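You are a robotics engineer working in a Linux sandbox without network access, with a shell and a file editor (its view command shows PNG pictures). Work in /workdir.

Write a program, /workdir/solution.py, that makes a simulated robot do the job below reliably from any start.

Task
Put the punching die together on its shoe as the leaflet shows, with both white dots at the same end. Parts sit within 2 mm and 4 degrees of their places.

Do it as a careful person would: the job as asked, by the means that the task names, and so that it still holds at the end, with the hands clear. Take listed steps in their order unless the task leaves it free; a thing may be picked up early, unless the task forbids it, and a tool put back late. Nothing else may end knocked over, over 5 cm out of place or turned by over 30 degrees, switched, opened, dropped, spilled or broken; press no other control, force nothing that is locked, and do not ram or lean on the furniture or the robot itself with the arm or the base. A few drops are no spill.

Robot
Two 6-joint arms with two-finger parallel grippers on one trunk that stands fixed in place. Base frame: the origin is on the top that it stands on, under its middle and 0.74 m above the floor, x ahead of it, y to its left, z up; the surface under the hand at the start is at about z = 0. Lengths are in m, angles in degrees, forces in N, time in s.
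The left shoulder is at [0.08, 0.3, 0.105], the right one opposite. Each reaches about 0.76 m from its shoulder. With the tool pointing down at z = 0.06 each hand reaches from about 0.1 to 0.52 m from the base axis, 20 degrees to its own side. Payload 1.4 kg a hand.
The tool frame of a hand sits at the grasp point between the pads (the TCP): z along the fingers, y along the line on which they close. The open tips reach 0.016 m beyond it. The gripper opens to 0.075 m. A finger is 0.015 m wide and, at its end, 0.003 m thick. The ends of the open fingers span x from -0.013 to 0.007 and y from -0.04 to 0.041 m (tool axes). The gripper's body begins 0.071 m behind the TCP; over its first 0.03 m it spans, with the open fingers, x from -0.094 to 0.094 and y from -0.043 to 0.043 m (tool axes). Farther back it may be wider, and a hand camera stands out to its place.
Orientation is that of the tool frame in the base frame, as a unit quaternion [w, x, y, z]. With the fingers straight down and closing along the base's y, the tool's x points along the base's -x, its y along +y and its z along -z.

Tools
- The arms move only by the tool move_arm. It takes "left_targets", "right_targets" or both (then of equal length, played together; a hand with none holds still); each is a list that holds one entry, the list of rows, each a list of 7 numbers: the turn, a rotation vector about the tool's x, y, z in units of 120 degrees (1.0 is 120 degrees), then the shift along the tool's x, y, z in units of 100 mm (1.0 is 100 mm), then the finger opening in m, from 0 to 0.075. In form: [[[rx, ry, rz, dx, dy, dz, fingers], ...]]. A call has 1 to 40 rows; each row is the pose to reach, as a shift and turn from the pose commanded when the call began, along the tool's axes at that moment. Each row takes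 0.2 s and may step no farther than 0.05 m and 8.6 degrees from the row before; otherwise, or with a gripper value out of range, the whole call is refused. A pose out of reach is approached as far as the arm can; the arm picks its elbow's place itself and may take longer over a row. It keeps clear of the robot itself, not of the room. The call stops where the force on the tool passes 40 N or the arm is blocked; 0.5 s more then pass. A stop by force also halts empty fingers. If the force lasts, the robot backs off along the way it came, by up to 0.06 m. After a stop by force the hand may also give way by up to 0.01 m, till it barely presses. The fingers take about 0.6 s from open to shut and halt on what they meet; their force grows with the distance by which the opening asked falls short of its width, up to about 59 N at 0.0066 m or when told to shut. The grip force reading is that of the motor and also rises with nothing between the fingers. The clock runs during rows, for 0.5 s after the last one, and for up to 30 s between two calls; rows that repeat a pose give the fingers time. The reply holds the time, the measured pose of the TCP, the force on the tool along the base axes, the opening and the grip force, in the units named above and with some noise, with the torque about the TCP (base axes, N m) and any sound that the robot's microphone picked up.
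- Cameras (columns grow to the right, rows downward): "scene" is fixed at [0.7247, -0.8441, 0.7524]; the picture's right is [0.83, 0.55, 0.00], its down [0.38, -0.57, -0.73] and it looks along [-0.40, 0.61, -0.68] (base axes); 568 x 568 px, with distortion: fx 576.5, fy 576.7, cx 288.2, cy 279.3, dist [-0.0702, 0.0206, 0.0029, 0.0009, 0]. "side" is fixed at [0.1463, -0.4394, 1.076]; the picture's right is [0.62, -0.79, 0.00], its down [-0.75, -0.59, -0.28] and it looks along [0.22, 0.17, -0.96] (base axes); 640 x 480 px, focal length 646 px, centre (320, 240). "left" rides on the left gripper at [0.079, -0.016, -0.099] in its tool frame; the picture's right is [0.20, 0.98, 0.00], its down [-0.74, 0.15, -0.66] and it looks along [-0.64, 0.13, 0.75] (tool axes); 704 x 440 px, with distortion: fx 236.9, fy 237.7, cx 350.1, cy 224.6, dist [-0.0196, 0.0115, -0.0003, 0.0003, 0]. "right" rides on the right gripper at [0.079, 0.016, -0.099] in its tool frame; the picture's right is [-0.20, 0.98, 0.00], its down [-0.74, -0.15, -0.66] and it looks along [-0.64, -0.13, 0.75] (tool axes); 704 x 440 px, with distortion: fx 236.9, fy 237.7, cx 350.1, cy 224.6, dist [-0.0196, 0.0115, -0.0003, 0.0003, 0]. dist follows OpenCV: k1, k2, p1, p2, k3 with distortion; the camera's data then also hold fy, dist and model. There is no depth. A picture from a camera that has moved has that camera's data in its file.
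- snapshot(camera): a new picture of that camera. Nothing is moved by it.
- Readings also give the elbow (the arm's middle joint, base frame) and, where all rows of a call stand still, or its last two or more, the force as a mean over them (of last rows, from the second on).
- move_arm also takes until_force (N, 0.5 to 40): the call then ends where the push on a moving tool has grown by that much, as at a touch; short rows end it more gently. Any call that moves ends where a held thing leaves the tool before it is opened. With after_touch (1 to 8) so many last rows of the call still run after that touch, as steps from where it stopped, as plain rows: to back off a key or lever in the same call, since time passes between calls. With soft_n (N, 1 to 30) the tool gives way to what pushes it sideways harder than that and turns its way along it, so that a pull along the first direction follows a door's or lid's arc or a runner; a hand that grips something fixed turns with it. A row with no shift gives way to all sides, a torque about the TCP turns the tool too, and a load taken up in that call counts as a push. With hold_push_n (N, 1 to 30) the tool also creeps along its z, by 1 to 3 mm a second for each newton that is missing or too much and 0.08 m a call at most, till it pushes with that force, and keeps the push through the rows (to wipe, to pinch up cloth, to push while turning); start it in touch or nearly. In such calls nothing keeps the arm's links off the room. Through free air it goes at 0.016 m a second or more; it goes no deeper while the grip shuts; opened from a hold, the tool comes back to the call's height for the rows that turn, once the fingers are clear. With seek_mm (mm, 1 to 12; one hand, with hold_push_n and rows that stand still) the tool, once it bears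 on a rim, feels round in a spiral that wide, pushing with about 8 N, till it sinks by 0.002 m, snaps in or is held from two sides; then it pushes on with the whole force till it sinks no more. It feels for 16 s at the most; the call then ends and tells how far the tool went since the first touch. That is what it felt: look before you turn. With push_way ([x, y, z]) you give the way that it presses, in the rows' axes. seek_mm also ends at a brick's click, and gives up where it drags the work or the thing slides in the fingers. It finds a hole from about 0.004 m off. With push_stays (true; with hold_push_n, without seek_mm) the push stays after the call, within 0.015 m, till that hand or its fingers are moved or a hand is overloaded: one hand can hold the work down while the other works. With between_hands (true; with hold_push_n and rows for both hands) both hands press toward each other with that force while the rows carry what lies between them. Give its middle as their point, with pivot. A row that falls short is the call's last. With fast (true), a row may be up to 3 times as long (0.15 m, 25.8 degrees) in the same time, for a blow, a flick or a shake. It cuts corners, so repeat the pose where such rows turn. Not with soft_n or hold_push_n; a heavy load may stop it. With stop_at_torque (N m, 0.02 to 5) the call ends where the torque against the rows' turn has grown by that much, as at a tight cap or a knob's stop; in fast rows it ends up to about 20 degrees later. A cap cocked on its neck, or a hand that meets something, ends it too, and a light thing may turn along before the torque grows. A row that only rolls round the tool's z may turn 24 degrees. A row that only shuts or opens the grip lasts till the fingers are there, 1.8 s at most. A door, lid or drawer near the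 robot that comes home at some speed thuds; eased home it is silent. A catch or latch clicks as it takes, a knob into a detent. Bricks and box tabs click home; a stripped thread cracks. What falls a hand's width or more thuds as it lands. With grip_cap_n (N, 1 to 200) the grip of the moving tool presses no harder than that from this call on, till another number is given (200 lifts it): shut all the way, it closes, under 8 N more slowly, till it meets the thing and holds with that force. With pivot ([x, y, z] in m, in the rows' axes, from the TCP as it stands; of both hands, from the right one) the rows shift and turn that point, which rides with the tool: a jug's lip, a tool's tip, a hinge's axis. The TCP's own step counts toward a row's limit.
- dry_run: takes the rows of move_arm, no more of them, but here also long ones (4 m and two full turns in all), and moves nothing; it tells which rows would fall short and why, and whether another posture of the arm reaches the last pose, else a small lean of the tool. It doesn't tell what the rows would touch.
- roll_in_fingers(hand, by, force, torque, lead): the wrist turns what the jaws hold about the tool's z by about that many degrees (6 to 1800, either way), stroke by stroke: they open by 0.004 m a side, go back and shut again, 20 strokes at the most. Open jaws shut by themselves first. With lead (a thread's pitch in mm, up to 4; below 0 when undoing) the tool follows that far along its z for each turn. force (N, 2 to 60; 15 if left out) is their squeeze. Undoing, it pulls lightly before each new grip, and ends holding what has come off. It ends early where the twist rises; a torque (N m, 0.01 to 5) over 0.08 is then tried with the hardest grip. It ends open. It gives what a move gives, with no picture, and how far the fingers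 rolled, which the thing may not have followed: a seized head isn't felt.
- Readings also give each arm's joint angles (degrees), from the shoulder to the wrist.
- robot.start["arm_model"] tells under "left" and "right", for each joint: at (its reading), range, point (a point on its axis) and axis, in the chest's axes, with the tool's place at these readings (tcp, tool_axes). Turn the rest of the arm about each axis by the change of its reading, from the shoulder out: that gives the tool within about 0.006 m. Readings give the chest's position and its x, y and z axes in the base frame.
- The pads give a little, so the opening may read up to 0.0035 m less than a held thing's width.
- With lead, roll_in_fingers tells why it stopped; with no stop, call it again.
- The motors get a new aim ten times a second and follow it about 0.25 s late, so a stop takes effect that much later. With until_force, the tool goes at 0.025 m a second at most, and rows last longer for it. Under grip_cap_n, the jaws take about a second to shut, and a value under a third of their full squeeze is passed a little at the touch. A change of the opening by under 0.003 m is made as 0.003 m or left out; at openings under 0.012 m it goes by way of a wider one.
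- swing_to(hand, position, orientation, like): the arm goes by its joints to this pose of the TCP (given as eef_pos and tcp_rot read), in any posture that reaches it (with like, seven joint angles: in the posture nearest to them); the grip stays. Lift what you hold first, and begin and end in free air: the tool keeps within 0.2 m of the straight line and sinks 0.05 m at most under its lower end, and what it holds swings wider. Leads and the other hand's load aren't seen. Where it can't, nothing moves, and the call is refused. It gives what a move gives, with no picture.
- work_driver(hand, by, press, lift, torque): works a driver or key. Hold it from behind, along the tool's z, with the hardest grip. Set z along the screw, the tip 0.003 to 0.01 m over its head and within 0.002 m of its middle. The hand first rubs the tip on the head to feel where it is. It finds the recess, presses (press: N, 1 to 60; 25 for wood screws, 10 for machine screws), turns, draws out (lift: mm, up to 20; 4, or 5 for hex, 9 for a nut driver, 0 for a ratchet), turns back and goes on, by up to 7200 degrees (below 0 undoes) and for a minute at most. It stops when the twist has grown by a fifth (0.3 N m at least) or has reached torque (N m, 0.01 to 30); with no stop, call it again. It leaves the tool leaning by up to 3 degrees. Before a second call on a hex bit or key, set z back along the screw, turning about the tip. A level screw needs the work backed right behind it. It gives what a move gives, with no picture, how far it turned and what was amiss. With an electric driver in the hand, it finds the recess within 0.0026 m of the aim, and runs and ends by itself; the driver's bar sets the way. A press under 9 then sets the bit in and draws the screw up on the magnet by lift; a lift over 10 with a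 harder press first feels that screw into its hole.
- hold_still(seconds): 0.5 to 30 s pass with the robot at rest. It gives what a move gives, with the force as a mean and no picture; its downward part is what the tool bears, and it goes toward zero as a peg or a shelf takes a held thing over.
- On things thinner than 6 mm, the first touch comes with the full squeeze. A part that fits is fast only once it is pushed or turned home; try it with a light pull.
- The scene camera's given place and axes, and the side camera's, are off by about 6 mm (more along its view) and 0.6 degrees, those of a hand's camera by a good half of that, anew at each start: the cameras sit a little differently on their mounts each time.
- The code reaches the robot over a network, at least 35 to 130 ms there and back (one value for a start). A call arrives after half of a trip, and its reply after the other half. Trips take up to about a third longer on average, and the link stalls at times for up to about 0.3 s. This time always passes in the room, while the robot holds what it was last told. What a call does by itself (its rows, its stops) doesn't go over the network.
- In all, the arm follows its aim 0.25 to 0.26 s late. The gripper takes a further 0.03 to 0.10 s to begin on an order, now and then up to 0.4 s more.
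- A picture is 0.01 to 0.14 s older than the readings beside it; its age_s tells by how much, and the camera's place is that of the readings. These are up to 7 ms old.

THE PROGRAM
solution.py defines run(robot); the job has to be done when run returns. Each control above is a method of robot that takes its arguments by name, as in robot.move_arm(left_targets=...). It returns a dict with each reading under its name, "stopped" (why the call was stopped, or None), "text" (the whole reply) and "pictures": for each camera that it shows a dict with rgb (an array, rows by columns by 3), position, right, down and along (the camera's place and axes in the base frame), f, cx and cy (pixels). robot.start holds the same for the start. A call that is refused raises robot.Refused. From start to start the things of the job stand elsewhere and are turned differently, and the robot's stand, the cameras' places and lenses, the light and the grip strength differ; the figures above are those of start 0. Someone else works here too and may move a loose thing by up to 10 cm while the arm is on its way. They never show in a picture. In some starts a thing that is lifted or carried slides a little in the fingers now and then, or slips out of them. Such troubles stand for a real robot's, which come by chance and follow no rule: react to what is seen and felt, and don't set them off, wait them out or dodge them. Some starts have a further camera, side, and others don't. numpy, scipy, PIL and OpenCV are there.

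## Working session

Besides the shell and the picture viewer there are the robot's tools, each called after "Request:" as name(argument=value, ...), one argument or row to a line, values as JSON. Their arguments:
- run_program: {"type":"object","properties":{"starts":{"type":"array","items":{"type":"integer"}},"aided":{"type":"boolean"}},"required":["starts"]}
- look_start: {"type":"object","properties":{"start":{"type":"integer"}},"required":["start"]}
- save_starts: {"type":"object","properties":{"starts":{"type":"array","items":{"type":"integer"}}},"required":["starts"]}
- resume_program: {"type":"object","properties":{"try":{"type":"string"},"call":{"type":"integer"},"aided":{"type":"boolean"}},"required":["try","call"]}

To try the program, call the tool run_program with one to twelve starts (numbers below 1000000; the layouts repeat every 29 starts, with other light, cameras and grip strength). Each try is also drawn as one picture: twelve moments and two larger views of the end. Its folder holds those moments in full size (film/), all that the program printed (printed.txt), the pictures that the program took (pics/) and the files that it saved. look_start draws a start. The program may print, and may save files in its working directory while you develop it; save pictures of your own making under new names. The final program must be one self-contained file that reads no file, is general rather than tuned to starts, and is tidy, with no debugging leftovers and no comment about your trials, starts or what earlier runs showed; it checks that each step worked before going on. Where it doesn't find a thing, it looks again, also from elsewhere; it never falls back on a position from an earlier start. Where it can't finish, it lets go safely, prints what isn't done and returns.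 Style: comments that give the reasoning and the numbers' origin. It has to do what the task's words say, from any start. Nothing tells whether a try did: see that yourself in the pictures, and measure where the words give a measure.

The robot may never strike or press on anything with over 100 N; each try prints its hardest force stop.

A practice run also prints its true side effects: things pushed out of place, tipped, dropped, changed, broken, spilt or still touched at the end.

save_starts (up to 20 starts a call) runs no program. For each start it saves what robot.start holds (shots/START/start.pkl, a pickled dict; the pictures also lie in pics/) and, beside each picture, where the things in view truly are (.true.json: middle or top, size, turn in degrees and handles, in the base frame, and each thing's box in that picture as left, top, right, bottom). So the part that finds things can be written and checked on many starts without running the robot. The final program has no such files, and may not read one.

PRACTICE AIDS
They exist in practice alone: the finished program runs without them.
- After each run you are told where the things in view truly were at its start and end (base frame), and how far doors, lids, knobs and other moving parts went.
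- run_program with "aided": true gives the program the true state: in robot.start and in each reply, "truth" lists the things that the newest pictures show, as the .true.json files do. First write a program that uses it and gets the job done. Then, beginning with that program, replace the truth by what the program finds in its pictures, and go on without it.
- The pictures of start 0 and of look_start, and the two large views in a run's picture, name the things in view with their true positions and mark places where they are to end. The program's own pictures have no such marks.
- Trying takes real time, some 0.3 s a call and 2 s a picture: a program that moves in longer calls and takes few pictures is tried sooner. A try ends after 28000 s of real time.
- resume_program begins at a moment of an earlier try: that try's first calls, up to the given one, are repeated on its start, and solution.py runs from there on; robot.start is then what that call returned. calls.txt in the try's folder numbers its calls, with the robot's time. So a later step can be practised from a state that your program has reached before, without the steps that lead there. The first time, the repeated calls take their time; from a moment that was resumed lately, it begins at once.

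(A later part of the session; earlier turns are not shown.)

```bash
mkdir -p /workdir/dev; cd /workdir; cat > dev/kin.py <<'E'
import numpy as np
from scipy.spatial.transform import Rotation as Rot
SIDE={'right':1,'left':-1}
def rx(a): c,s=np.cos(a),np.sin(a); return np.array([[1,0,0],[0,c,-s],[0,s,c]])
def ry(a): c,s=np.cos(a),np.sin(a); return np.array([[c,0,s],[0,1,0],[-s,0,c]])
def rz(a): c,s=np.cos(a),np.sin(a); return np.array([[c,-s,0],[s,c,0],[0,0,1]])
def pose(R=np.eye(3),p=(0,0,0)):
    T=np.eye(4);T[:3,:3]=R;T[:3,3]=p;return T
def inv(T): return pose(T[:3,:3].T,-T[:3,:3].T@T[:3,3])
L1=0.264;L2=np.hypot(.245,.06);A2=np.arctan2(.06,.245);L3=0.0739;TC=np.array([0.044,0,0.1664])
def fk(h,q):
    # q: radians, physical sense (q1 about +z, q5 about tool x from 0, q6 about tool z)
    p=np.array([0.06,-0.3*SIDE[h],0.105]);R=rz(q[0]);p=p+R@[0.02,0,0]
    R=R@ry(q[1]);p=p+R@[0,0,L1]
    R=R@ry(q[2]);p=p+R@[-0.06,0,0.245]
    R=R@ry(q[3]);p=p+R@[0,0,L3]
    R=R@rx(q[4])@rz(q[5]);return pose(R,p+R@TC)
def q_of(h,r):
    a=np.array(r[h+'_joint angles']);s=SIDE[h]
    return np.radians([a[0]*s,a[1],a[3],a[4],(a[5]-90)*s,a[6]*s])
def ik(h,T):
    R=T[:3,:3];C=T[:3,3]-R@TC-[0.06,-0.3*SIDE[h],0.105]
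    q1=np.arctan2(C[1],C[0]);M=rz(-q1)@R
    a=np.arctan2(M[0,2],M[2,2])%(2*np.pi);b=-np.arcsin(M[1,2]);c=np.arctan2(M[1,0],M[1,1])
    r=np.hypot(C[0],C[1])-0.02-L3*np.sin(a);z=C[2]-L3*np.cos(a)
    k=(r*r+z*z-L1**2-L2**2)/(2*L1*L2)
    if abs(k)>1: return None
    e=np.arccos(k);q2=np.arctan2(r,z)-np.arctan2(L2*np.sin(e),L1+L2*k);q3=e+A2
    return np.array([q1,q2,q3,a-q2-q3,b,c])
def read_pose(h,r):
    q=r[h+'_tcp_rot'];return pose(Rot.from_quat(list(q[1:])+[q[0]]).as_matrix(),r[h+'_eef_pos'])
def tool(p,yaw,tilt):
    return pose(rz(np.radians(yaw))@ry(np.radians(180-tilt)),p)
def rows(T0,T1,w,step=0.03,turn=6):
    D=inv(T0)@T1;v=Rot.from_matrix(D[:3,:3]).as_rotvec(degrees=True)
    n=int(max(1,np.ceil(np.linalg.norm(D[:3,3])/step),np.ceil(np.linalg.norm(v)/turn)))
    return [list(v*i/n/120)+list(D[:3,3]*i/n*10)+[w] for i in range(1,n+1)]
def cam_pose(p): return pose(np.array([p['right'],p['down'],p['along']]).T,p['position'])
E
cat > solution.py <<'E'
import sys; sys.path.insert(0,'/workdir/dev')
from kin import *
import pickle
np.set_printoptions(precision=2,suppress=True,linewidth=200)
def run(robot):
    h='right';cmd=read_pose(h,robot.start)
    def show(tag,r):
        T=read_pose(h,r);qc=ik(h,cmd)
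        print(f"{tag:14s} t={r['time_s']:6.1f} err mm",(T[:3,3]-cmd[:3,3])*1e3,'dq',np.degrees(q_of(h,r)-qc),'F',r[h+'_wrist_force'],'fk',(fk(h,q_of(h,r))[:3,3]-T[:3,3])*1e3,r['stopped'] or '')
    def go(T,tag,extra=0):
        nonlocal cmd
        rr=rows(cmd,T,0.075);rr+=[rr[-1]]*extra
        r=robot.move_arm(right_targets=[rr]);cmd=T;show(tag,r)
    go(tool([0.42,-0.33,0.10],0,10),'go')
    for i in range(5): show('hold',robot.hold_still(seconds=0.5))
    show('hold5',robot.hold_still(seconds=5))
    for ax in range(3):
        for d in (1,1,1,1,1,-1,-1,-1,-1,-1,5,-5):
            T=cmd.copy();T[ax,3]+=d/1000;go(T,f'ax{ax} {d}')
            show('   hold',robot.hold_still(seconds=1.5))
    go(tool([0.35,-0.2,0.10],30,10),'go+10',10)
    go(cmd,'same',10)
    go(tool([0.62,-0.4,0.15],-10,45),'go+10',10)
    go(cmd,'same',10)
    go(tool([0.3,-0.4,0.15],-10,0),'go+10',10)
    go(cmd,'same',10)
E
```

```text
(no output)
```

Request:
run_program(
  starts=[0],
)

```text
start 0: the program ran to its end; ended at 137 s after 85 calls; force stops 0; side effects: none; picture: runs/005_start0/film.png
truly, at the start (base frame, m): die shoe middle [0.54, -0.189, 0.012], turned -48.0 degrees; guide pillar middle [0.17, 0.0, 0.06], turned -45.0 degrees; spacer collar middle [0.493, -0.292, 0.007], turned -57.0 degrees; guide pillar middle [0.21, -0.04, 0.06], turned -45.0 degrees; spacer collar middle [0.462, -0.254, 0.007], turned 63.0 degrees; small die button middle [0.433, -0.104, 0.014], turned 80.0 degrees; red die spring middle [0.467, -0.445, 0.014], turned -73.0 degrees; small punch middle [0.343, -0.283, 0.023], turned -146.0 degrees; large die button middle [0.427, -0.381, 0.014], turned 85.0 degrees; yellow die spring middle [0.561, -0.461, 0.014],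 turned 54.0 degrees; large punch middle [0.403, -0.29, 0.023], turned -77.0 degrees; stripper plate middle [0.352, -0.018, 0.006], turned -7.0 degrees; top plate middle [0.411, -0.516, 0.023], turned 144.0 degrees; spotting blue tin middle [0.339, 0.339, 0.03], turned -45.0 degrees; leaflet middle [0.614, 0.003, 0.133], turned -49.0 degrees
truly, at the end (base frame, m): die shoe middle [0.54, -0.189, 0.012], turned -48.0 degrees; guide pillar middle [0.17, 0.0, 0.06], turned -45.0 degrees; spacer collar middle [0.493, -0.292, 0.007], turned -57.0 degrees; guide pillar middle [0.21, -0.04, 0.06], turned -45.0 degrees; spacer collar middle [0.462, -0.254, 0.007], turned 63.0 degrees; small die button middle [0.433, -0.104, 0.014], turned 80.0 degrees; red die spring middle [0.467, -0.445, 0.014], turned -73.0 degrees; small punch middle [0.343, -0.283, 0.023], turned -146.0 degrees; large die button middle [0.427, -0.381, 0.014], turned 85.0 degrees; yellow die spring middle [0.561, -0.461, 0.014], turned 54.0 degrees; large punch middle [0.403, -0.29, 0.023], turned -77.0 degrees; stripper plate middle [0.352, -0.018, 0.006], turned -7.0 degrees; top plate middle [0.411, -0.516, 0.023], turned 144.0 degrees; spotting blue tin middle [0.339, 0.339, 0.03], turned -45.0 degrees; leaflet middle [0.614, 0.003, 0.133], turned -49.0 degrees
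-0.15 -0.02 -0.29] 
   hold        t=  98.1 err mm [ 1.1  0.2 -0.2] dq [ 0.08  0.02  0.06 -0.31  0.19  0.41] F [3.5, -0.3, 1.1] fk [-0.05 -0.02 -0.19] 
ax2 -1         t=  98.9 err mm [ 1.1 -0.3  0.7] dq [ 0.08  0.01 -0.16 -0.09  0.19  0.41] F [0.4, 0.3, -0.4] fk [-0.05  0.48 -0.09] 
   hold        t= 101.0 err mm [ 1.1 -0.3  0.7] dq [ 0.08  0.01 -0.16 -0.09  0.19  0.41] F [1.4, 1.5, 0.4] fk [-0.05  0.48 -0.09] 
ax2 -1         t= 101.8 err mm [0.4 0.5 1. ] dq [ 0.08  0.01 -0.28  0.14  0.19  0.41] F [2.2, -0.4, 1.9] fk [ 0.22 -0.29  0.17] 
   hold        t= 103.9 err mm [-0.3  0.   0.3] dq [ 0.08  0.01 -0.08  0.14  0.19  0.41] F [3.0, -0.4, 1.8] fk [ 0.05  0.28 -0.01] 
ax2 -1         t= 104.7 err mm [-1.6  0.2  0.4] dq [0.08 0.   0.   0.36 0.19 0.41] F [3.6, -0.6, 1.4] fk [ 0.04  0.18 -0.41] 
   hold        t= 106.8 err mm [-1.6  0.1  0.3] dq [0.08 0.   0.   0.36 0.19 0.41] F [2.8, 0.1, 0.8] fk [ 0.04  0.28 -0.31] 
ax2 -1         t= 107.5 err mm [-2.   0.1  0.3] dq [ 0.08 -0.01 -0.01  0.39  0.19  0.41] F [3.3, -0.4, 2.6] fk [ 0.41  0.29 -0.19] 
   hold        t= 109.6 err mm [-2.1  0.1  0.2] dq [ 0.08 -0.01 -0.01  0.39  0.19  0.41] F [2.4, -1.1, 1.5] fk [ 0.51  0.29 -0.09] 
ax2 5          t= 110.4 err mm [ 1.9  0.4 -0.5] dq [ 0.08  0.02  0.09 -0.54  0.19  0.41] F [-4.1, 0.2, -2.9] fk [ 0.02 -0.29 -0.01] 
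   hold        t= 112.5 err mm [ 1.6  0.4 -0.3] dq [ 0.08  0.02  0.09 -0.44  0.19  0.41] F [-3.8, 0.8, -3.1] fk [-0.11 -0.26 -0.21] 
ax2 -5         t= 113.3 err mm [-1.4  0.3  1. ] dq [ 0.08 -0.01 -0.21  0.59  0.19  0.41] F [1.8, 0.6, 3.1] fk [-0.16  0.08 -0.01] 
   hold        t= 115.4 err mm [-1.1  0.2  0.7] dq [ 0.08 -0.01 -0.21  0.39  0.19  0.41] F [1.4, -0.3, 3.0] fk [0.39 0.12 0.28] 
go+10          t= 119.0 err mm [-0.4 -1.2 -0.8] dq [-0.12  0.53 -0.41  0.61  0.21  0.33] F [4.7, 1.6, 1.7] fk [-0.03  0.   -0.04] 
same           t= 121.8 err mm [-0.5 -1.2 -0.9] dq [-0.12  0.53 -0.41  0.61  0.21  0.33] F [4.3, 2.3, 0.4] fk [0.07 0.   0.06] 
go+10          t= 126.8 err mm [-3.4  1.   1. ] dq [-0.05 -0.33 -0.04  0.97 -0.5  -0.5 ] F [-9.3, 2.4, -2.9] fk [-0.01  0.16  0.08] 
same           t= 129.5 err mm [-3.2  0.9  1.1] dq [-0.05 -0.23 -0.14  0.97 -0.5  -0.5 ] F [-7.7, 1.4, -2.2] fk [ 0.16  0.19 -0.3 ] 
go+10          t= 134.3 err mm [3.  1.8 0.4] dq [ 0.4   0.15 -0.33 -0.12 -0.2   0.7 ] F [4.6, -1.6, 1.1] fk [-0.23  0.3   0.03] 
same           t= 137.1 err mm [2.9 1.8 0.4] dq [ 0.4   0.15 -0.33 -0.12 -0.2   0.7 ] F [4.2, -1.6, 1.5] fk [-0.13  0.3   0.03]
```

```bash
cd /workdir; sed 's/ fk .*//' runs/005_start0/printed.txt | head -56 | cut -c1-115
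```

```text
go             t=   1.0 err mm [-8.5  1.5 -0.1] dq [ 0.08  0.19 -0.21  2.19  0.29  1.21] F [7.0, -1.0, 0.5]
hold           t=   2.1 err mm [-1.6 -0.3 -0.7] dq [-0.02  0.19 -0.01  0.39  0.29  0.61] F [6.6, -0.4, 1.0]
hold           t=   3.2 err mm [-1.6 -0.3 -0.7] dq [-0.02  0.19 -0.01  0.39  0.29  0.61] F [5.7, 0.3, 0.6]
hold           t=   4.3 err mm [-1.6 -0.3 -0.7] dq [-0.02  0.19 -0.01  0.39  0.29  0.51] F [5.5, -1.2, 0.8]
hold           t=   5.3 err mm [-1.7 -0.3 -0.7] dq [-0.02  0.19 -0.01  0.39  0.29  0.51] F [4.9, -0.5, 0.5]
hold           t=   6.4 err mm [-1.7 -0.3 -0.7] dq [-0.02  0.19 -0.01  0.39  0.29  0.51] F [4.8, 0.3, 1.4]
hold5          t=  12.0 err mm [-1.8 -0.3 -0.6] dq [-0.02  0.09 -0.01  0.39  0.29  0.51] F [3.9, -0.2, 1.3]
ax0 1          t=  12.8 err mm [-2.4 -0.6 -0.5] dq [-0.03 -0.03  0.2   0.3   0.29  0.5 ] F [-3.5, 0.3, -3.5]
   hold        t=  14.9 err mm [-2.2 -0.2 -0.3] dq [-0.03 -0.03  0.2   0.3   0.29  0.5 ] F [-2.1, 1.0, -1.8]
ax0 1          t=  15.7 err mm [-1.5 -0.1  0.8] dq [ 0.06 -0.16  0.11  0.22  0.29  0.49] F [-7.8, 0.6, -2.5]
   hold        t=  17.8 err mm [-1.4 -0.2  0.9] dq [ 0.06 -0.16  0.01  0.22  0.29  0.49] F [-6.2, 1.4, -3.0]
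ax0 1          t=  18.6 err mm [-2.   0.1  0.3] dq [ 0.04 -0.29  0.32  0.14  0.29  0.48] F [-6.6, -0.4, -2.6]
   hold        t=  20.6 err mm [-1.7  0.2  0.4] dq [ 0.04 -0.29  0.22  0.14  0.29  0.48] F [-6.6, 0.9, -2.2]
ax0 1          t=  21.4 err mm [-0.7 -0.3  0.6] dq [ 0.03 -0.12  0.14  0.05  0.29  0.46] F [-8.0, 1.3, -2.5]
   hold        t=  23.5 err mm [-0.5 -0.3  0.6] dq [ 0.03 -0.12  0.04  0.05  0.29  0.46] F [-6.8, 0.2, -2.3]
ax0 1          t=  24.3 err mm [0.3 0.  1.5] dq [ 0.12 -0.15 -0.05 -0.03  0.28  0.45] F [-7.9, 0.3, -2.2]
   hold        t=  26.4 err mm [ 0.2 -0.1  1.4] dq [ 0.02 -0.15 -0.05 -0.03  0.28  0.45] F [-3.3, -0.2, -0.1]
ax0 -1         t=  27.1 err mm [0.2 0.  0.3] dq [ 0.03  0.08 -0.06  0.05  0.29  0.46] F [4.7, 0.2, 1.4]
   hold        t=  29.2 err mm [ 0.1 -0.1  0.3] dq [ 0.03  0.08 -0.06  0.05  0.29  0.46] F [1.6, 0.2, 0.3]
ax0 -1         t=  30.0 err mm [-0.5  0.1 -0.9] dq [ 0.04  0.21 -0.08  0.14  0.29  0.48] F [7.1, -0.3, 1.2]
   hold        t=  32.1 err mm [-0.7  0.1 -0.9] dq [0.04 0.11 0.02 0.14 0.29 0.48] F [7.0, -0.5, 1.5]
ax0 -1         t=  32.9 err mm [-0.2 -0.1 -1. ] dq [ 0.06  0.34 -0.19  0.22  0.29  0.49] F [7.8, -1.4, 1.8]
   hold        t=  35.0 err mm [-0.3 -0.1 -1. ] dq [ 0.06  0.34 -0.19  0.22  0.29  0.49] F [7.1, -0.8, 1.8]
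ax0 -1         t=  35.8 err mm [-0.2  0.  -1.2] dq [ 0.07  0.37 -0.2   0.3   0.29  0.5 ] F [7.9, -0.2, 1.6]
   hold        t=  37.8 err mm [-0.3  0.  -1.2] dq [ 0.07  0.37 -0.2   0.3   0.29  0.5 ] F [7.2, 0.0, 0.8]
ax0 -1         t=  38.6 err mm [-0.8  0.1 -1.5] dq [ 0.08  0.39 -0.11  0.39  0.29  0.51] F [6.4, 0.4, 1.2]
   hold        t=  40.7 err mm [-0.9  0.1 -1.5] dq [ 0.08  0.39 -0.11  0.39  0.29  0.51] F [6.8, -0.1, 1.2]
ax0 5          t=  41.5 err mm [-1.4  0.2  0.4] dq [ 0.02 -0.35  0.35 -0.03  0.28  0.45] F [-7.1, 1.6, -2.0]
   hold        t=  43.6 err mm [-1.2  0.2  0.3] dq [ 0.02 -0.25  0.25 -0.03  0.28  0.45] F [-6.6, 0.9, -1.0]
ax0 -5         t=  44.4 err mm [-0.6  0.1 -1.1] dq [ 0.08  0.29 -0.21  0.39  0.29  0.51] F [7.1, -0.9, 1.7]
   hold        t=  46.5 err mm [-0.7  0.1 -1.1] dq [ 0.08  0.29 -0.21  0.39  0.29  0.51] F [6.4, -1.0, 1.6]
ax1 1          t=  47.2 err mm [-1.4 -0.5 -1. ] dq [ 0.03  0.31 -0.04  0.4   0.27  0.36] F [7.6, -0.7, 2.2]
   hold        t=  49.3 err mm [-1.5 -0.5 -1. ] dq [ 0.03  0.21 -0.04  0.4   0.27  0.36] F [7.0, -0.4, 0.8]
ax1 1          t=  50.1 err mm [-1.4 -0.6 -1.1] dq [-0.02  0.23 -0.06  0.4   0.24  0.21] F [3.3, -0.4, 0.1]
   hold        t=  52.2 err mm [-1.3 -0.5 -1. ] dq [-0.02  0.23 -0.06  0.4   0.24  0.21] F [3.0, -0.4, -1.2]
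ax1 1          t=  53.0 err mm [-1.4 -0.2 -1.3] dq [0.02 0.25 0.01 0.31 0.22 0.06] F [7.9, -0.8, 1.9]
   hold        t=  55.1 err mm [-1.5 -0.1 -1.2] dq [0.02 0.15 0.01 0.31 0.22 0.06] F [6.4, -0.9, 1.7]
ax1 1          t=  55.9 err mm [-1.5 -0.4 -1. ] dq [-0.03  0.16 -0.01  0.32  0.19 -0.09] F [4.2, -2.0, -1.5]
   hold        t=  57.9 err mm [-1.5 -0.4 -0.9] dq [-0.03  0.16 -0.01  0.32  0.19 -0.09] F [3.0, -0.6, -0.8]
ax1 1          t=  58.7 err mm [-1.7 -1.  -1.1] dq [-0.08  0.18 -0.03  0.33  0.16 -0.24] F [6.0, -0.8, 0.8]
   hold        t=  60.8 err mm [-1.7 -0.7 -1.1] dq [ 0.02  0.18 -0.03  0.33  0.16 -0.24] F [4.9, -0.2, 1.3]
ax1 -1         t=  61.6 err mm [-1.9 -0.3 -1.1] dq [ 0.07  0.16  0.09  0.32  0.19 -0.09] F [7.5, -0.4, 2.4]
   hold        t=  63.7 err mm [-2.  -0.3 -1.1] dq [ 0.07  0.16  0.09  0.32  0.19 -0.09] F [5.9, -0.5, 1.3]
ax1 -1         t=  64.5 err mm [-1.6  0.3 -1.2] dq [0.12 0.15 0.01 0.31 0.22 0.06] F [-2.4, 0.7, -2.3]
   hold        t=  66.5 err mm [-1.6  0.  -1. ] dq [0.02 0.15 0.01 0.31 0.22 0.06] F [4.7, -0.2, 1.6]
ax1 -1         t=  67.3 err mm [-1.6  0.3 -0.8] dq [0.08 0.13 0.04 0.3  0.24 0.21] F [0.9, 1.0, -0.9]
   hold        t=  69.4 err mm [-1.5  0.3 -0.7] dq [0.08 0.13 0.04 0.3  0.24 0.21] F [0.0, 1.1, -0.5]
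ax1 -1         t=  70.2 err mm [-1.5  0.4 -0.7] dq [0.13 0.11 0.06 0.3  0.27 0.36] F [-0.2, 0.4, -0.8]
   hold        t=  72.3 err mm [-1.6  0.4 -0.6] dq [0.13 0.11 0.06 0.3  0.27 0.36] F [2.4, 1.4, -0.5]
ax1 -1         t=  73.1 err mm [-1.7  0.8 -0.9] dq [0.18 0.09 0.09 0.29 0.29 0.51] F [-1.7, 0.8, -2.8]
   hold        t=  75.2 err mm [-1.6  0.7 -0.7] dq [0.18 0.09 0.09 0.29 0.29 0.51] F [-1.2, -0.1, -1.2]
ax1 5          t=  76.0 err mm [-1.4 -0.7 -0.6] dq [ 0.02  0.08  0.07  0.33  0.16 -0.24] F [6.5, -1.3, 1.5]
   hold        t=  78.0 err mm [-1.5 -0.5 -0.6] dq [ 0.02  0.08  0.07  0.33  0.16 -0.24] F [5.8, -1.2, 1.4]
ax1 -5         t=  78.8 err mm [-1.7  0.3 -0.6] dq [ 0.08 -0.01  0.09  0.29  0.29  0.51] F [-2.1, 1.1, -3.1]
   hold        t=  80.9 err mm [-1.6  0.2 -0.4] dq [ 0.08 -0.01  0.09  0.29  0.19  0.51] F [-2.4, 0.9, -2.3]
ax2 1          t=  81.7 err mm [-1.2  0.  -1. ] dq [0.08 0.   0.2  0.06 0.19 0.51] F [-1.6, 0.6, -2.7]
```

```bash
cd /workdir
cat > solution.py <<'E'
import sys; sys.path.insert(0,'/workdir/dev')
from kin import *
import pickle
def run(robot):
    log=[]
    cmd={h:read_pose(h,robot.start) for h in SIDE}
    def go(h,T,extra=5):
        rr=rows(cmd[h],T,0.075);rr+=[rr[-1]]*extra
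        r=robot.move_arm(**{h+'_targets':[rr[:40]]});cmd[h]=T
        if r['stopped']: print(r['stopped'])
        return r
    def shot(h,r):
        p=robot.snapshot(camera=h)['pictures'][h]
        log.append((h,{k:v for k,v in r.items() if k not in('text','truth')},p,cmd[h].copy()))
    rng=np.random.default_rng(0)
    lim=np.radians([[-140,140],[-80,110],[20,170],[-85,85],[-80,80],[-110,110]])
    h='right';n=0
    while n<40:
        p=np.array([rng.uniform(.28,.52),rng.uniform(-.5,-.15),rng.uniform(.075,.16)])
        if p[0]+p[1]>0.24: continue
        yaw=np.degrees(np.arctan2(-0.25-p[1],0.6-p[0]))+rng.uniform(-50,50)
        T=tool(p,yaw,rng.uniform(-10,25))
        q=ik(h,T)
        if q is None or (q<lim[:,0]).any() or (q>lim[:,1]).any(): continue
        if (T@[.087,0,-.108,1])[0]<.25 and (T@[.087,0,-.108,1])[1]>-.15: continue
        shot(h,go(h,T));n+=1
    pickle.dump(log,open('log.pkl','wb'))
E
```

```text
(no output)
```

Request:
run_program(
  starts=[0,29],
)

```text
start 0: the program ran to its end; ended at 132 s after 80 calls; force stops 0; side effects: none; picture: runs/006_start0/film.png
truly, at the start (base frame, m): die shoe middle [0.54, -0.189, 0.012], turned -48.0 degrees; guide pillar middle [0.17, 0.0, 0.06], turned -45.0 degrees; spacer collar middle [0.493, -0.292, 0.007], turned -57.0 degrees; guide pillar middle [0.21, -0.04, 0.06], turned -45.0 degrees; spacer collar middle [0.462, -0.254, 0.007], turned 63.0 degrees; small die button middle [0.433, -0.104, 0.014], turned 80.0 degrees; red die spring middle [0.467, -0.445, 0.014], turned -73.0 degrees; small punch middle [0.343, -0.283, 0.023], turned -146.0 degrees; large die button middle [0.427, -0.381, 0.014], turned 85.0 degrees; yellow die spring middle [0.561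, -0.461, 0.014], turned 54.0 degrees; large punch middle [0.403, -0.29, 0.023], turned -77.0 degrees; stripper plate middle [0.352, -0.018, 0.006], turned -7.0 degrees; top plate middle [0.411, -0.516, 0.023], turned 144.0 degrees; spotting blue tin middle [0.339, 0.339, 0.03], turned -45.0 degrees; leaflet middle [0.614, 0.003, 0.133], turned -49.0 degrees
truly, at the end (base frame, m): die shoe middle [0.54, -0.189, 0.012], turned -48.0 degrees; guide pillar middle [0.17, 0.0, 0.06], turned -45.0 degrees; spacer collar middle [0.493, -0.292, 0.007], turned -57.0 degrees; guide pillar middle [0.21, -0.04, 0.06], turned -45.0 degrees; spacer collar middle [0.462, -0.254, 0.007], turned 63.0 degrees; small die button middle [0.433, -0.104, 0.014], turned 80.0 degrees; red die spring middle [0.467, -0.445, 0.014], turned -73.0 degrees; small punch middle [0.343, -0.283, 0.023], turned -146.0 degrees; large die button middle [0.427, -0.381, 0.014], turned 85.0 degrees; yellow die spring middle [0.561, -0.461, 0.014], turned 54.0 degrees; large punch middle [0.403, -0.29, 0.023], turned -77.0 degrees; stripper plate middle [0.352, -0.018, 0.006], turned -7.0 degrees; top plate middle [0.411, -0.516, 0.023], turned 144.0 degrees; spotting blue tin middle [0.339, 0.339, 0.03], turned -45.0 degrees; leaflet middle [0.614, 0.003, 0.133], turned -49.0 degrees

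start 29: the program ran to its end; ended at 129 s after 80 calls; force stops 0; side effects: none; picture: runs/006_start29/film.png
truly, at the start (base frame, m): die shoe middle [0.54, -0.189, 0.012], turned -48.0 degrees; guide pillar middle [0.17, 0.0, 0.06], turned -45.0 degrees; spacer collar middle [0.493, -0.292, 0.007], turned -57.0 degrees; guide pillar middle [0.21, -0.04, 0.06], turned -45.0 degrees; spacer collar middle [0.462, -0.254, 0.007], turned 63.0 degrees; small die button middle [0.433, -0.104, 0.014], turned 80.0 degrees; red die spring middle [0.467, -0.445, 0.014], turned -73.0 degrees; small punch middle [0.343, -0.283, 0.023], turned -146.0 degrees; large die button middle [0.427, -0.381, 0.014], turned 85.0 degrees; yellow die spring middle [0.561, -0.461, 0.014], turned 54.0 degrees; large punch middle [0.403, -0.29, 0.023], turned -77.0 degrees; stripper plate middle [0.352, -0.018, 0.006], turned -7.0 degrees; top plate middle [0.411, -0.516, 0.023], turned 144.0 degrees; spotting blue tin middle [0.339, 0.339, 0.03], turned -45.0 degrees; leaflet middle [0.614, 0.003, 0.133], turned -49.0 degrees
truly, at the end (base frame, m): die shoe middle [0.54, -0.189, 0.012], turned -48.0 degrees; guide pillar middle [0.17, 0.0, 0.06], turned -45.0 degrees; spacer collar middle [0.493, -0.292, 0.007], turned -57.0 degrees; guide pillar middle [0.21, -0.04, 0.06], turned -45.0 degrees; spacer collar middle [0.462, -0.254, 0.007], turned 63.0 degrees; small die button middle [0.433, -0.104, 0.014], turned 80.0 degrees; red die spring middle [0.467, -0.445, 0.014], turned -73.0 degrees; small punch middle [0.343, -0.283, 0.023], turned -146.0 degrees; large die button middle [0.427, -0.381, 0.014], turned 85.0 degrees; yellow die spring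 middle [0.561, -0.461, 0.014], turned 54.0 degrees; large punch middle [0.403, -0.29, 0.023], turned -77.0 degrees; stripper plate middle [0.352, -0.018, 0.006], turned -7.0 degrees; top plate middle [0.411, -0.516, 0.023], turned 144.0 degrees; spotting blue tin middle [0.339, 0.339, 0.03], turned -45.0 degrees; leaflet middle [0.614, 0.003, 0.133], turned -49.0 degrees
```

```bash
cd /workdir; python3 -c "
import pickle,numpy as np,cv2
a=pickle.load(open('runs/006_start0/log.pkl','rb'));b=pickle.load(open('runs/006_start29/log.pkl','rb'))
cv2.imwrite('v/a.png',np.vstack([np.hstack([a[i][2]['rgb'],b[i][2]['rgb']]) for i in (0,3,7)])[...,::-1])
"
```

```text
(no output)
```

View /workdir/v/a.png

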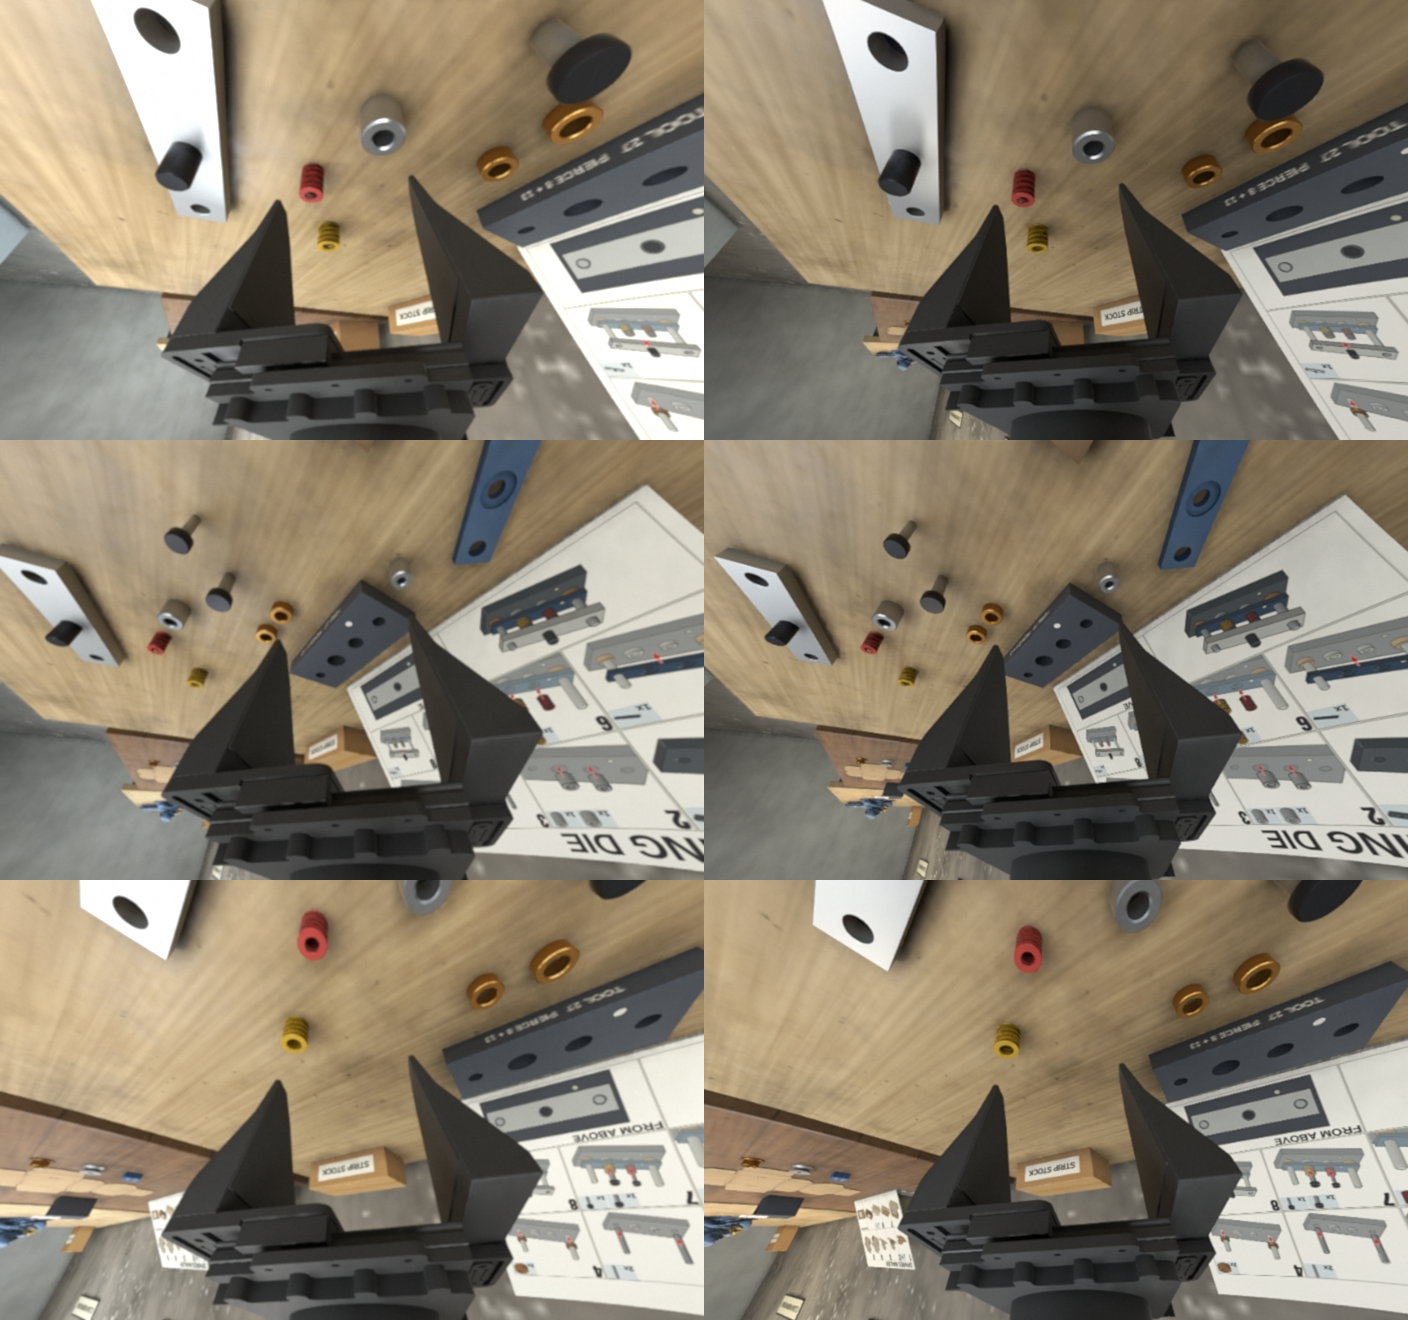

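```bash
cd /workdir; cat > dev/ba.py <<'E'
import sys,pickle,cv2,numpy as np,time
sys.path.insert(0,'/workdir/dev')
from kin import *
from scipy.optimize import least_squares
from scipy.sparse import lil_matrix
import scipy.sparse as sp, scipy.sparse.linalg as spl
def Kof(p): return np.array([[p['f'],0,p['cx']],[0,p.get('fy',p['f']),p['cy']],[0,0,1]])
def ba(log):
    G=np.array([cv2.cvtColor(l[2]['rgb'],cv2.COLOR_RGB2GRAY) for l in log])
    mask=(np.percentile(G,85,axis=0)>95).astype(np.uint8);mask=cv2.erode(mask,np.ones((13,13)))
    sift=cv2.SIFT_create(contrastThreshold=0.006,edgeThreshold=8)
    F=[]
    for l,g in zip(log,G):
        k,d=sift.detectAndCompute(g,mask);uv=np.array([x.pt for x in k])-0.25
        d=np.sqrt(d/d.sum(1,keepdims=True))
        F.append((cv2.undistortPoints(uv[:,None],Kof(l[2]),l[2]['dist'])[:,0],d,np.array([x.size for x in k])))
    T=[cam_pose(l[2]) for l in log];n=len(log)
    M=[]
    for i in range(n):
        for j in range(i):
            s=F[i][1]@F[j][1].T;b=s.argmax(1);o=np.sort(s,1)
            ok=(np.sqrt(2-2*o[:,-1]+1e-6)<.75*np.sqrt(2-2*o[:,-2]+1e-6))&(s.argmax(0)[b]==np.arange(len(b)))&(F[i][2]<8)
            a=np.nonzero(ok)[0];b=b[a]
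            if len(a)<15: continue
            E,m=cv2.findEssentialMat(F[i][0][a],F[j][0][b],np.eye(3),cv2.RANSAC,.999,1/237)
            if m is None or m.sum()<12: continue
            m=m[:,0]>0
            M.append((i,j,F[i][0][a[m]],F[j][0][b[m]]))
    I=np.concatenate([[m[0]]*len(m[2]) for m in M]);J=np.concatenate([[m[1]]*len(m[2]) for m in M])
    A=np.vstack([m[2] for m in M]);B=np.vstack([m[3] for m in M])
    return I,J,np.c_[A,np.ones(len(A))],np.c_[B,np.ones(len(B))]
def epi(T,I,J,A,B):
    a=np.einsum('nij,nj->ni',T[I,:3,:3],A);b=np.einsum('nij,nj->ni',T[J,:3,:3],B);t=T[J,:3,3]-T[I,:3,3]
    e=(np.cross(a,b)*t).sum(1)
    la=np.einsum('nji,nj->ni',T[I,:3,:3],np.cross(b,t));lb=np.einsum('nji,nj->ni',T[J,:3,:3],np.cross(t,a))
    return 237*e/np.sqrt((la[:,:2]**2).sum(1)+(lb[:,:2]**2).sum(1))
if __name__=='__main__':
    for d in sys.argv[1:]:
        log=pickle.load(open(d+'/log.pkl','rb'));m=ba(log);pickle.dump(m,open(d+'/m.pkl','wb'))
        T=np.array([cam_pose(l[2]) for l in log]);print(len(m[0]),np.median(abs(epi(T,*m))))
E
python3 dev/ba.py runs/006_start0 runs/006_start29
cat > dev/fit1.py <<'E'
from ba import *
np.set_printoptions(precision=2,suppress=True,linewidth=200)
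def mount(h):
    s=SIDE[h];al=np.array([-.079,-.016*s,.099]);return al
for d in sys.argv[1:]:
    log=pickle.load(open(d+'/log.pkl','rb'));m=pickle.load(open(d+'/m.pkl','rb'));h='right'
    T0=np.array([cam_pose(l[2]) for l in log]);n=len(log)
    Q=np.array([q_of(h,l[1]) for l in log])
    X=np.array([inv(fk(h,q))@t for q,t in zip(Q,T0)]);print('mount pos',X[:,:3,3].mean(0)*1e3,X[:,:3,3].std(0)*1e3);
    Rm=Rot.from_matrix(X[:,:3,:3]).mean();print(repr(Rm.as_matrix().round(5).tolist()),(Rot.from_matrix(X[:,:3,:3])*Rm.inv()).as_rotvec(degrees=True).std(0))
    Xm=pose(Rm.as_matrix(),X[:,:3,3].mean(0))
    Q=np.array([ik(h,t@inv(Xm)) for t in T0])
    def dT(x): return pose(Rot.from_rotvec(np.radians(x[:3])).as_matrix(),x[3:]/1e3)
    def free(x): return np.array([t@dT(y) for t,y in zip(T0,x.reshape(-1,6))])
    S=lil_matrix((len(m[0])+6*n,6*n),dtype=int)
    for k in range(6):
        S[np.arange(len(m[0])),6*m[0]+k]=1;S[np.arange(len(m[0])),6*m[1]+k]=1
    S[len(m[0])+np.arange(6*n),np.arange(6*n)]=1
    x=np.zeros(6*n)
    for fs in (3,1,.4):
        x=least_squares(lambda x:np.r_[epi(free(x),*m),x*np.tile([.03]*3+[.03]*3,n)],x,loss='cauchy',f_scale=fs,jac_sparsity=S,max_nfev=25).x
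    print('free',np.median(abs(epi(free(x),*m))))
    pickle.dump((free(x),Q,Xm),open(d+'/free.pkl','wb'))
    def grav(q):
        a=q[1]+q[2]+q[3];t4=np.sin(a)*.5;t3=t4+np.sin(q[1]+q[2]-A2);return np.array([t3+np.sin(q[1])*1.2,t3,t4])
    def model(x,kind):
        out=[]
        for q in Q:
            dq=x[:6].copy()
            if kind>0: dq[1:4]+=x[12:15]*grav(q)
            if kind>1: dq+=x[15:21]*(q-Q.mean(0))
            out.append(fk(h,q+np.radians(dq))@Xm@dT(x[6:12]))
        return np.array(out)
    y=np.zeros(21)
    for kind in range(3):
        for fs in (3,1): y=least_squares(lambda x:np.r_[epi(model(x,kind),*m),x*.1],y,loss='cauchy',f_scale=fs,max_nfev=30).x
        print(kind,np.median(abs(epi(model(y,kind),*m))),y)
E
cd dev; time python3 fit1.py ../runs/006_start0 ../runs/006_start29
```

```text
32317 3.2660042830553193
41742 3.758775779139831
mount pos [ 79.46  16.08 -99.75] [0.26 0.32 0.22]
[[-0.20222, -0.73705, -0.64488], [0.97934, -0.15228, -0.13305], [-0.00014, -0.65846, 0.75261]] [0.09 0.04 0.05]
free 0.48177485829953187
0 0.4598044849369792 [-0.04  0.28 -0.05 -0.05  1.55 -1.81 -0.12  1.19 -1.39 -0.04  6.43 -4.75  0.    0.    0.    0.    0.    0.    0.    0.    0.  ]
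1 0.45185142833857966 [-0.06 -0.32 -0.45 -0.05  1.52 -1.9   0.    1.17 -1.35  0.18  6.52 -3.47  0.22  0.68 -0.4   0.    0.    0.    0.    0.    0.  ]
2 0.43678718577757886 [-0.02  0.33 -0.91  0.18  1.53 -1.86 -0.03  1.17 -1.39  0.12  4.01 -0.86 -0.16  0.79  0.68 -0.04  0.58  0.18  0.02 -0.76 -0.1 ]
mount pos [ 77.29  16.71 -97.83] [0.39 0.2  0.23]
[[-0.2032, -0.73829, -0.64315], [0.97914, -0.15324, -0.13345], [-3e-05, -0.65685, 0.75402]] [0.04 0.05 0.03]
free 0.5669709814917858
0 0.4348324772943409 [  0.03   0.39  -0.05  -0.15   1.59  -3.51  -0.1   -0.27  -0.53  -1.28   4.13 -15.83   0.     0.     0.     0.     0.     0.     0.     0.     0.  ]
1 0.42182174043832266 [  0.    -0.33  -0.41  -0.15   1.54  -3.49   0.02  -0.19  -0.57  -1.4    4.19 -14.33   0.26   0.69  -0.33   0.     0.     0.     0.     0.     0.  ]
2 0.4095884801002283 [ -0.28   0.04  -0.96   0.19   1.55  -3.52   0.01  -0.23  -0.55  -1.33   2.18 -12.63   0.11   0.74   0.48   0.01   0.43   0.3    0.1   -0.53  -0.08]
real	5m37.015s
user	5m49.695s
sys	0m1.181s
```

```bash
cd /workdir
cat > solution.py <<'E'
import sys; sys.path.insert(0,'/workdir/dev')
from kin import *
import pickle
def run(robot):
    log=[]
    cmd={h:read_pose(h,robot.start) for h in SIDE};W={h:.075 for h in SIDE}
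    def goq(h,q,extra=5):
        q0=ik(h,cmd[h]);n=int(np.ceil(max(abs(q-q0).sum()/np.radians(8),1)))
        P=[fk(h,q0+(q-q0)*i/n) for i in range(1,n+1)]+[fk(h,q)]*extra
        while P:
            rr=[]
            for T in P[:15]:
                D=inv(cmd[h])@T;rr.append(list(Rot.from_matrix(D[:3,:3]).as_rotvec(degrees=True)/120)+list(D[:3,3]*10)+[W[h]])
            r=robot.move_arm(**{h+'_targets':[rr]},fast=True);cmd[h]=P[:15][-1];P=P[15:]
            if r['stopped']: print(r['stopped'])
        print(h,np.degrees(q_of(h,r)-q).round(1))
        return r
    def shot(h,r,cam=None):
        p=robot.snapshot(camera=cam or h)['pictures'][cam or h]
        log.append((cam or h,{k:v for k,v in r.items() if k not in('text','truth')},p,cmd[h].copy()))
    for h in ('left','right'):
        s=SIDE[h]
        for q in ([0,-15,88,85,0,0],[35,-15,88,85,0,0],[70,-15,88,85,0,0],[60,-10,85,80,-30,60],[30,-10,85,80,-30,60],[30,-10,85,80,30,-60],[0,-10,85,80,30,-60],[0,-20,110,80,0,0]):
            q=np.radians(q)*[s,1,1,1,s,s]
            shot(h,goq(h,q))
        for w in (.04,.02,0,.075):
            W[h]=w;shot(h,goq(h,q,5))
        shot(h,goq(h,q,1),'scene')
    h='right'
    for p,yaw,t in (([.47,-.20,.09],20,0),([.50,-.25,.08],60,0),([.40,-.41,.06],-30,-5),([.45,-.30,.075],10,-5),([.46,-.45,.06],-20,-5),([.40,-.53,.075],-40,-5),([.40,-.40,.17],0,15),([.33,-.12,.17],50,15),([.38,-.03,.07],45,0),([.33,-.12,.17],50,15),([.21,-.04,.17],110,20),([.25,-.08,.17],90,20)):
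        q=ik(h,tool(p,yaw,t))
        if q is None or abs(q[3])>1.53: print('no',p,q);continue
        shot(h,goq(h,q))
    pickle.dump(log,open('log.pkl','wb'))
E
```

```text
(no output)
```

Request:
run_program(
  starts=[58],
)

```text
start 58: the program ran to its end; ended at 126 s after 83 calls; force stops 0; side effects: none; picture: runs/007_start58/film.png
truly, at the start (base frame, m): die shoe middle [0.54, -0.189, 0.012], turned -48.0 degrees; guide pillar middle [0.17, 0.0, 0.06], turned -45.0 degrees; spacer collar middle [0.493, -0.292, 0.007], turned -57.0 degrees; guide pillar middle [0.21, -0.04, 0.06], turned -45.0 degrees; spacer collar middle [0.462, -0.254, 0.007], turned 63.0 degrees; small die button middle [0.433, -0.104, 0.014], turned 80.0 degrees; red die spring middle [0.467, -0.445, 0.014], turned -73.0 degrees; small punch middle [0.343, -0.283, 0.023], turned -146.0 degrees; large die button middle [0.427, -0.381, 0.014], turned 85.0 degrees; yellow die spring middle [0.561, -0.461, 0.014], turned 54.0 degrees; large punch middle [0.403, -0.29, 0.023], turned -77.0 degrees; stripper plate middle [0.352, -0.018, 0.006], turned -7.0 degrees; top plate middle [0.411, -0.516, 0.023], turned 144.0 degrees; spotting blue tin middle [0.339, 0.339, 0.03], turned -45.0 degrees; leaflet middle [0.614, 0.003, 0.133], turned -49.0 degrees
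truly, at the end (base frame, m): die shoe middle [0.54, -0.189, 0.012], turned -48.0 degrees; guide pillar middle [0.17, 0.0, 0.06], turned -45.0 degrees; spacer collar middle [0.493, -0.292, 0.007], turned -57.0 degrees; guide pillar middle [0.21, -0.04, 0.06], turned -45.0 degrees; spacer collar middle [0.462, -0.254, 0.007], turned 63.0 degrees; small die button middle [0.433, -0.104, 0.014], turned 80.0 degrees; red die spring middle [0.467, -0.445, 0.014], turned -73.0 degrees; small punch middle [0.343, -0.283, 0.023], turned -146.0 degrees; large die button middle [0.427, -0.381, 0.014], turned 85.0 degrees; yellow die spring middle [0.561, -0.461, 0.014], turned 54.0 degrees; large punch middle [0.403, -0.29, 0.023], turned -77.0 degrees; stripper plate middle [0.352, -0.018, 0.006], turned -7.0 degrees; top plate middle [0.411, -0.516, 0.023], turned 144.0 degrees; spotting blue tin middle [0.339, 0.339, 0.03], turned -45.0 degrees; leaflet middle [0.614, 0.003, 0.133], turned -49.0 degrees
left [-0.8  0.3 -0.7  0.2  0.  -0.4]
left [-0.1 -0.2 -0.2  0.5  0.4  0.1]
left [ 0.5  0.3 -1.1  0.8  0.5  0.4]
left [-0.2  0.   0.2  0.1 -0.7  0.1]
left [-0.1  0.5 -0.6 -0.1 -0.7 -0.2]
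left [-0.4  0.2 -0.1 -0.1  0.6 -0.9]
left [-0.4 -0.2  0.6  0.4 -0.5 -0.9]
left [-0.5  0.3  0.   0.3 -0.8 -0.1]
left [-0.5  0.   0.3  0.2 -0.5 -0.1]
left [-0.5  0.2  0.2  0.2 -0.5 -0.2]
left [-0.6  0.1  0.2  0.1 -0.5 -0.3]
left [-0.4  0.2  0.2  0.1 -0.5 -0.3]
left [-0.4  0.2  0.2  0.1 -0.5 -0.3]
right [ 0.5 -0.3  0.7 -0.8 -0.1  0.2]
right [ 0.  -0.1  0.2 -0.4 -0.2  0. ]
right [-0.5  0.   0.2 -0.3 -0.1  0. ]
right [ 0.1  0.   0.   0.6  0.7 -0.4]
right [ 0.   0.   0.1  0.   0.5 -0.3]
right [-0.1  0.2 -0.3 -0.3 -0.7  0.6]
right [ 0.4  0.  -0.2  0.  -0.1  0.7]
right [ 0.1  0.2 -0.2  0.3  0.4 -0.3]
right [ 0.   0.2 -0.2  0.3  0.2 -0.3]
right [ 0.2  0.  -0.1  0.3  0.3 -0.1]
right [ 0.2  0.2 -0.1  0.3  0.2 -0.1]
right [ 0.1  0.  -0.1  0.3  0.2 -0.1]
right [ 0.1  0.  -0.1  0.3  0.2 -0.1]
no [0.47, -0.2, 0.09] [ 2.49586478e-01  8.53195645e-01  7.51348636e-01  1.53704837e+00
 -1.21626258e-17 -9.94793728e-02]
right [ 0.  -0.1 -0.2 -0.3  0.2  0.7]
right [ 0.   0.4 -0.1  0.2  0.3 -0.4]
right [ 0.   0.1 -0.3 -0.3 -0.5  0.5]
no [0.46, -0.45, 0.06] [-3.57604684e-01  1.02307877e+00  5.75887853e-01  1.62988933e+00
  7.44199450e-04 -8.50634279e-03]
no [0.4, -0.53, 0.075] [-0.60760675  0.89506448  0.75492729  1.57851183 -0.00787908  0.09018235]
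right [0.2 0.2 0.  0.3 0.3 0.7]
right [-0.1  0.1  0.6 -0.3 -0.2  0.4]
right [ 0.1  0.  -0.1 -0.5 -0.3 -0.3]
right [-0.1  0.5 -0.2  0.5  0.4  0.3]
right [-0.1  0.5 -0.2 -0.4  0.4  0.4]
right [-0.1 -0.2  0.3  0.5 -0.3 -0.6]
```

```bash
cd /workdir; python3 -c "
import pickle,numpy as np,cv2
a=pickle.load(open('runs/007_start58/log.pkl','rb'));print(len(a))
cv2.imwrite('v/a.png',np.vstack([np.hstack([a[i][2]['rgb'],a[j][2]['rgb']]) for i,j in ((13,14),(17,18),(23,26))])[...,::-1])
cv2.imwrite('v/b.png',np.vstack([np.hstack([a[i][2]['rgb'],a[j][2]['rgb']]) for i,j in ((27,28),(31,33),(30,34))])[...,::-1])
"
```

```text
35
```

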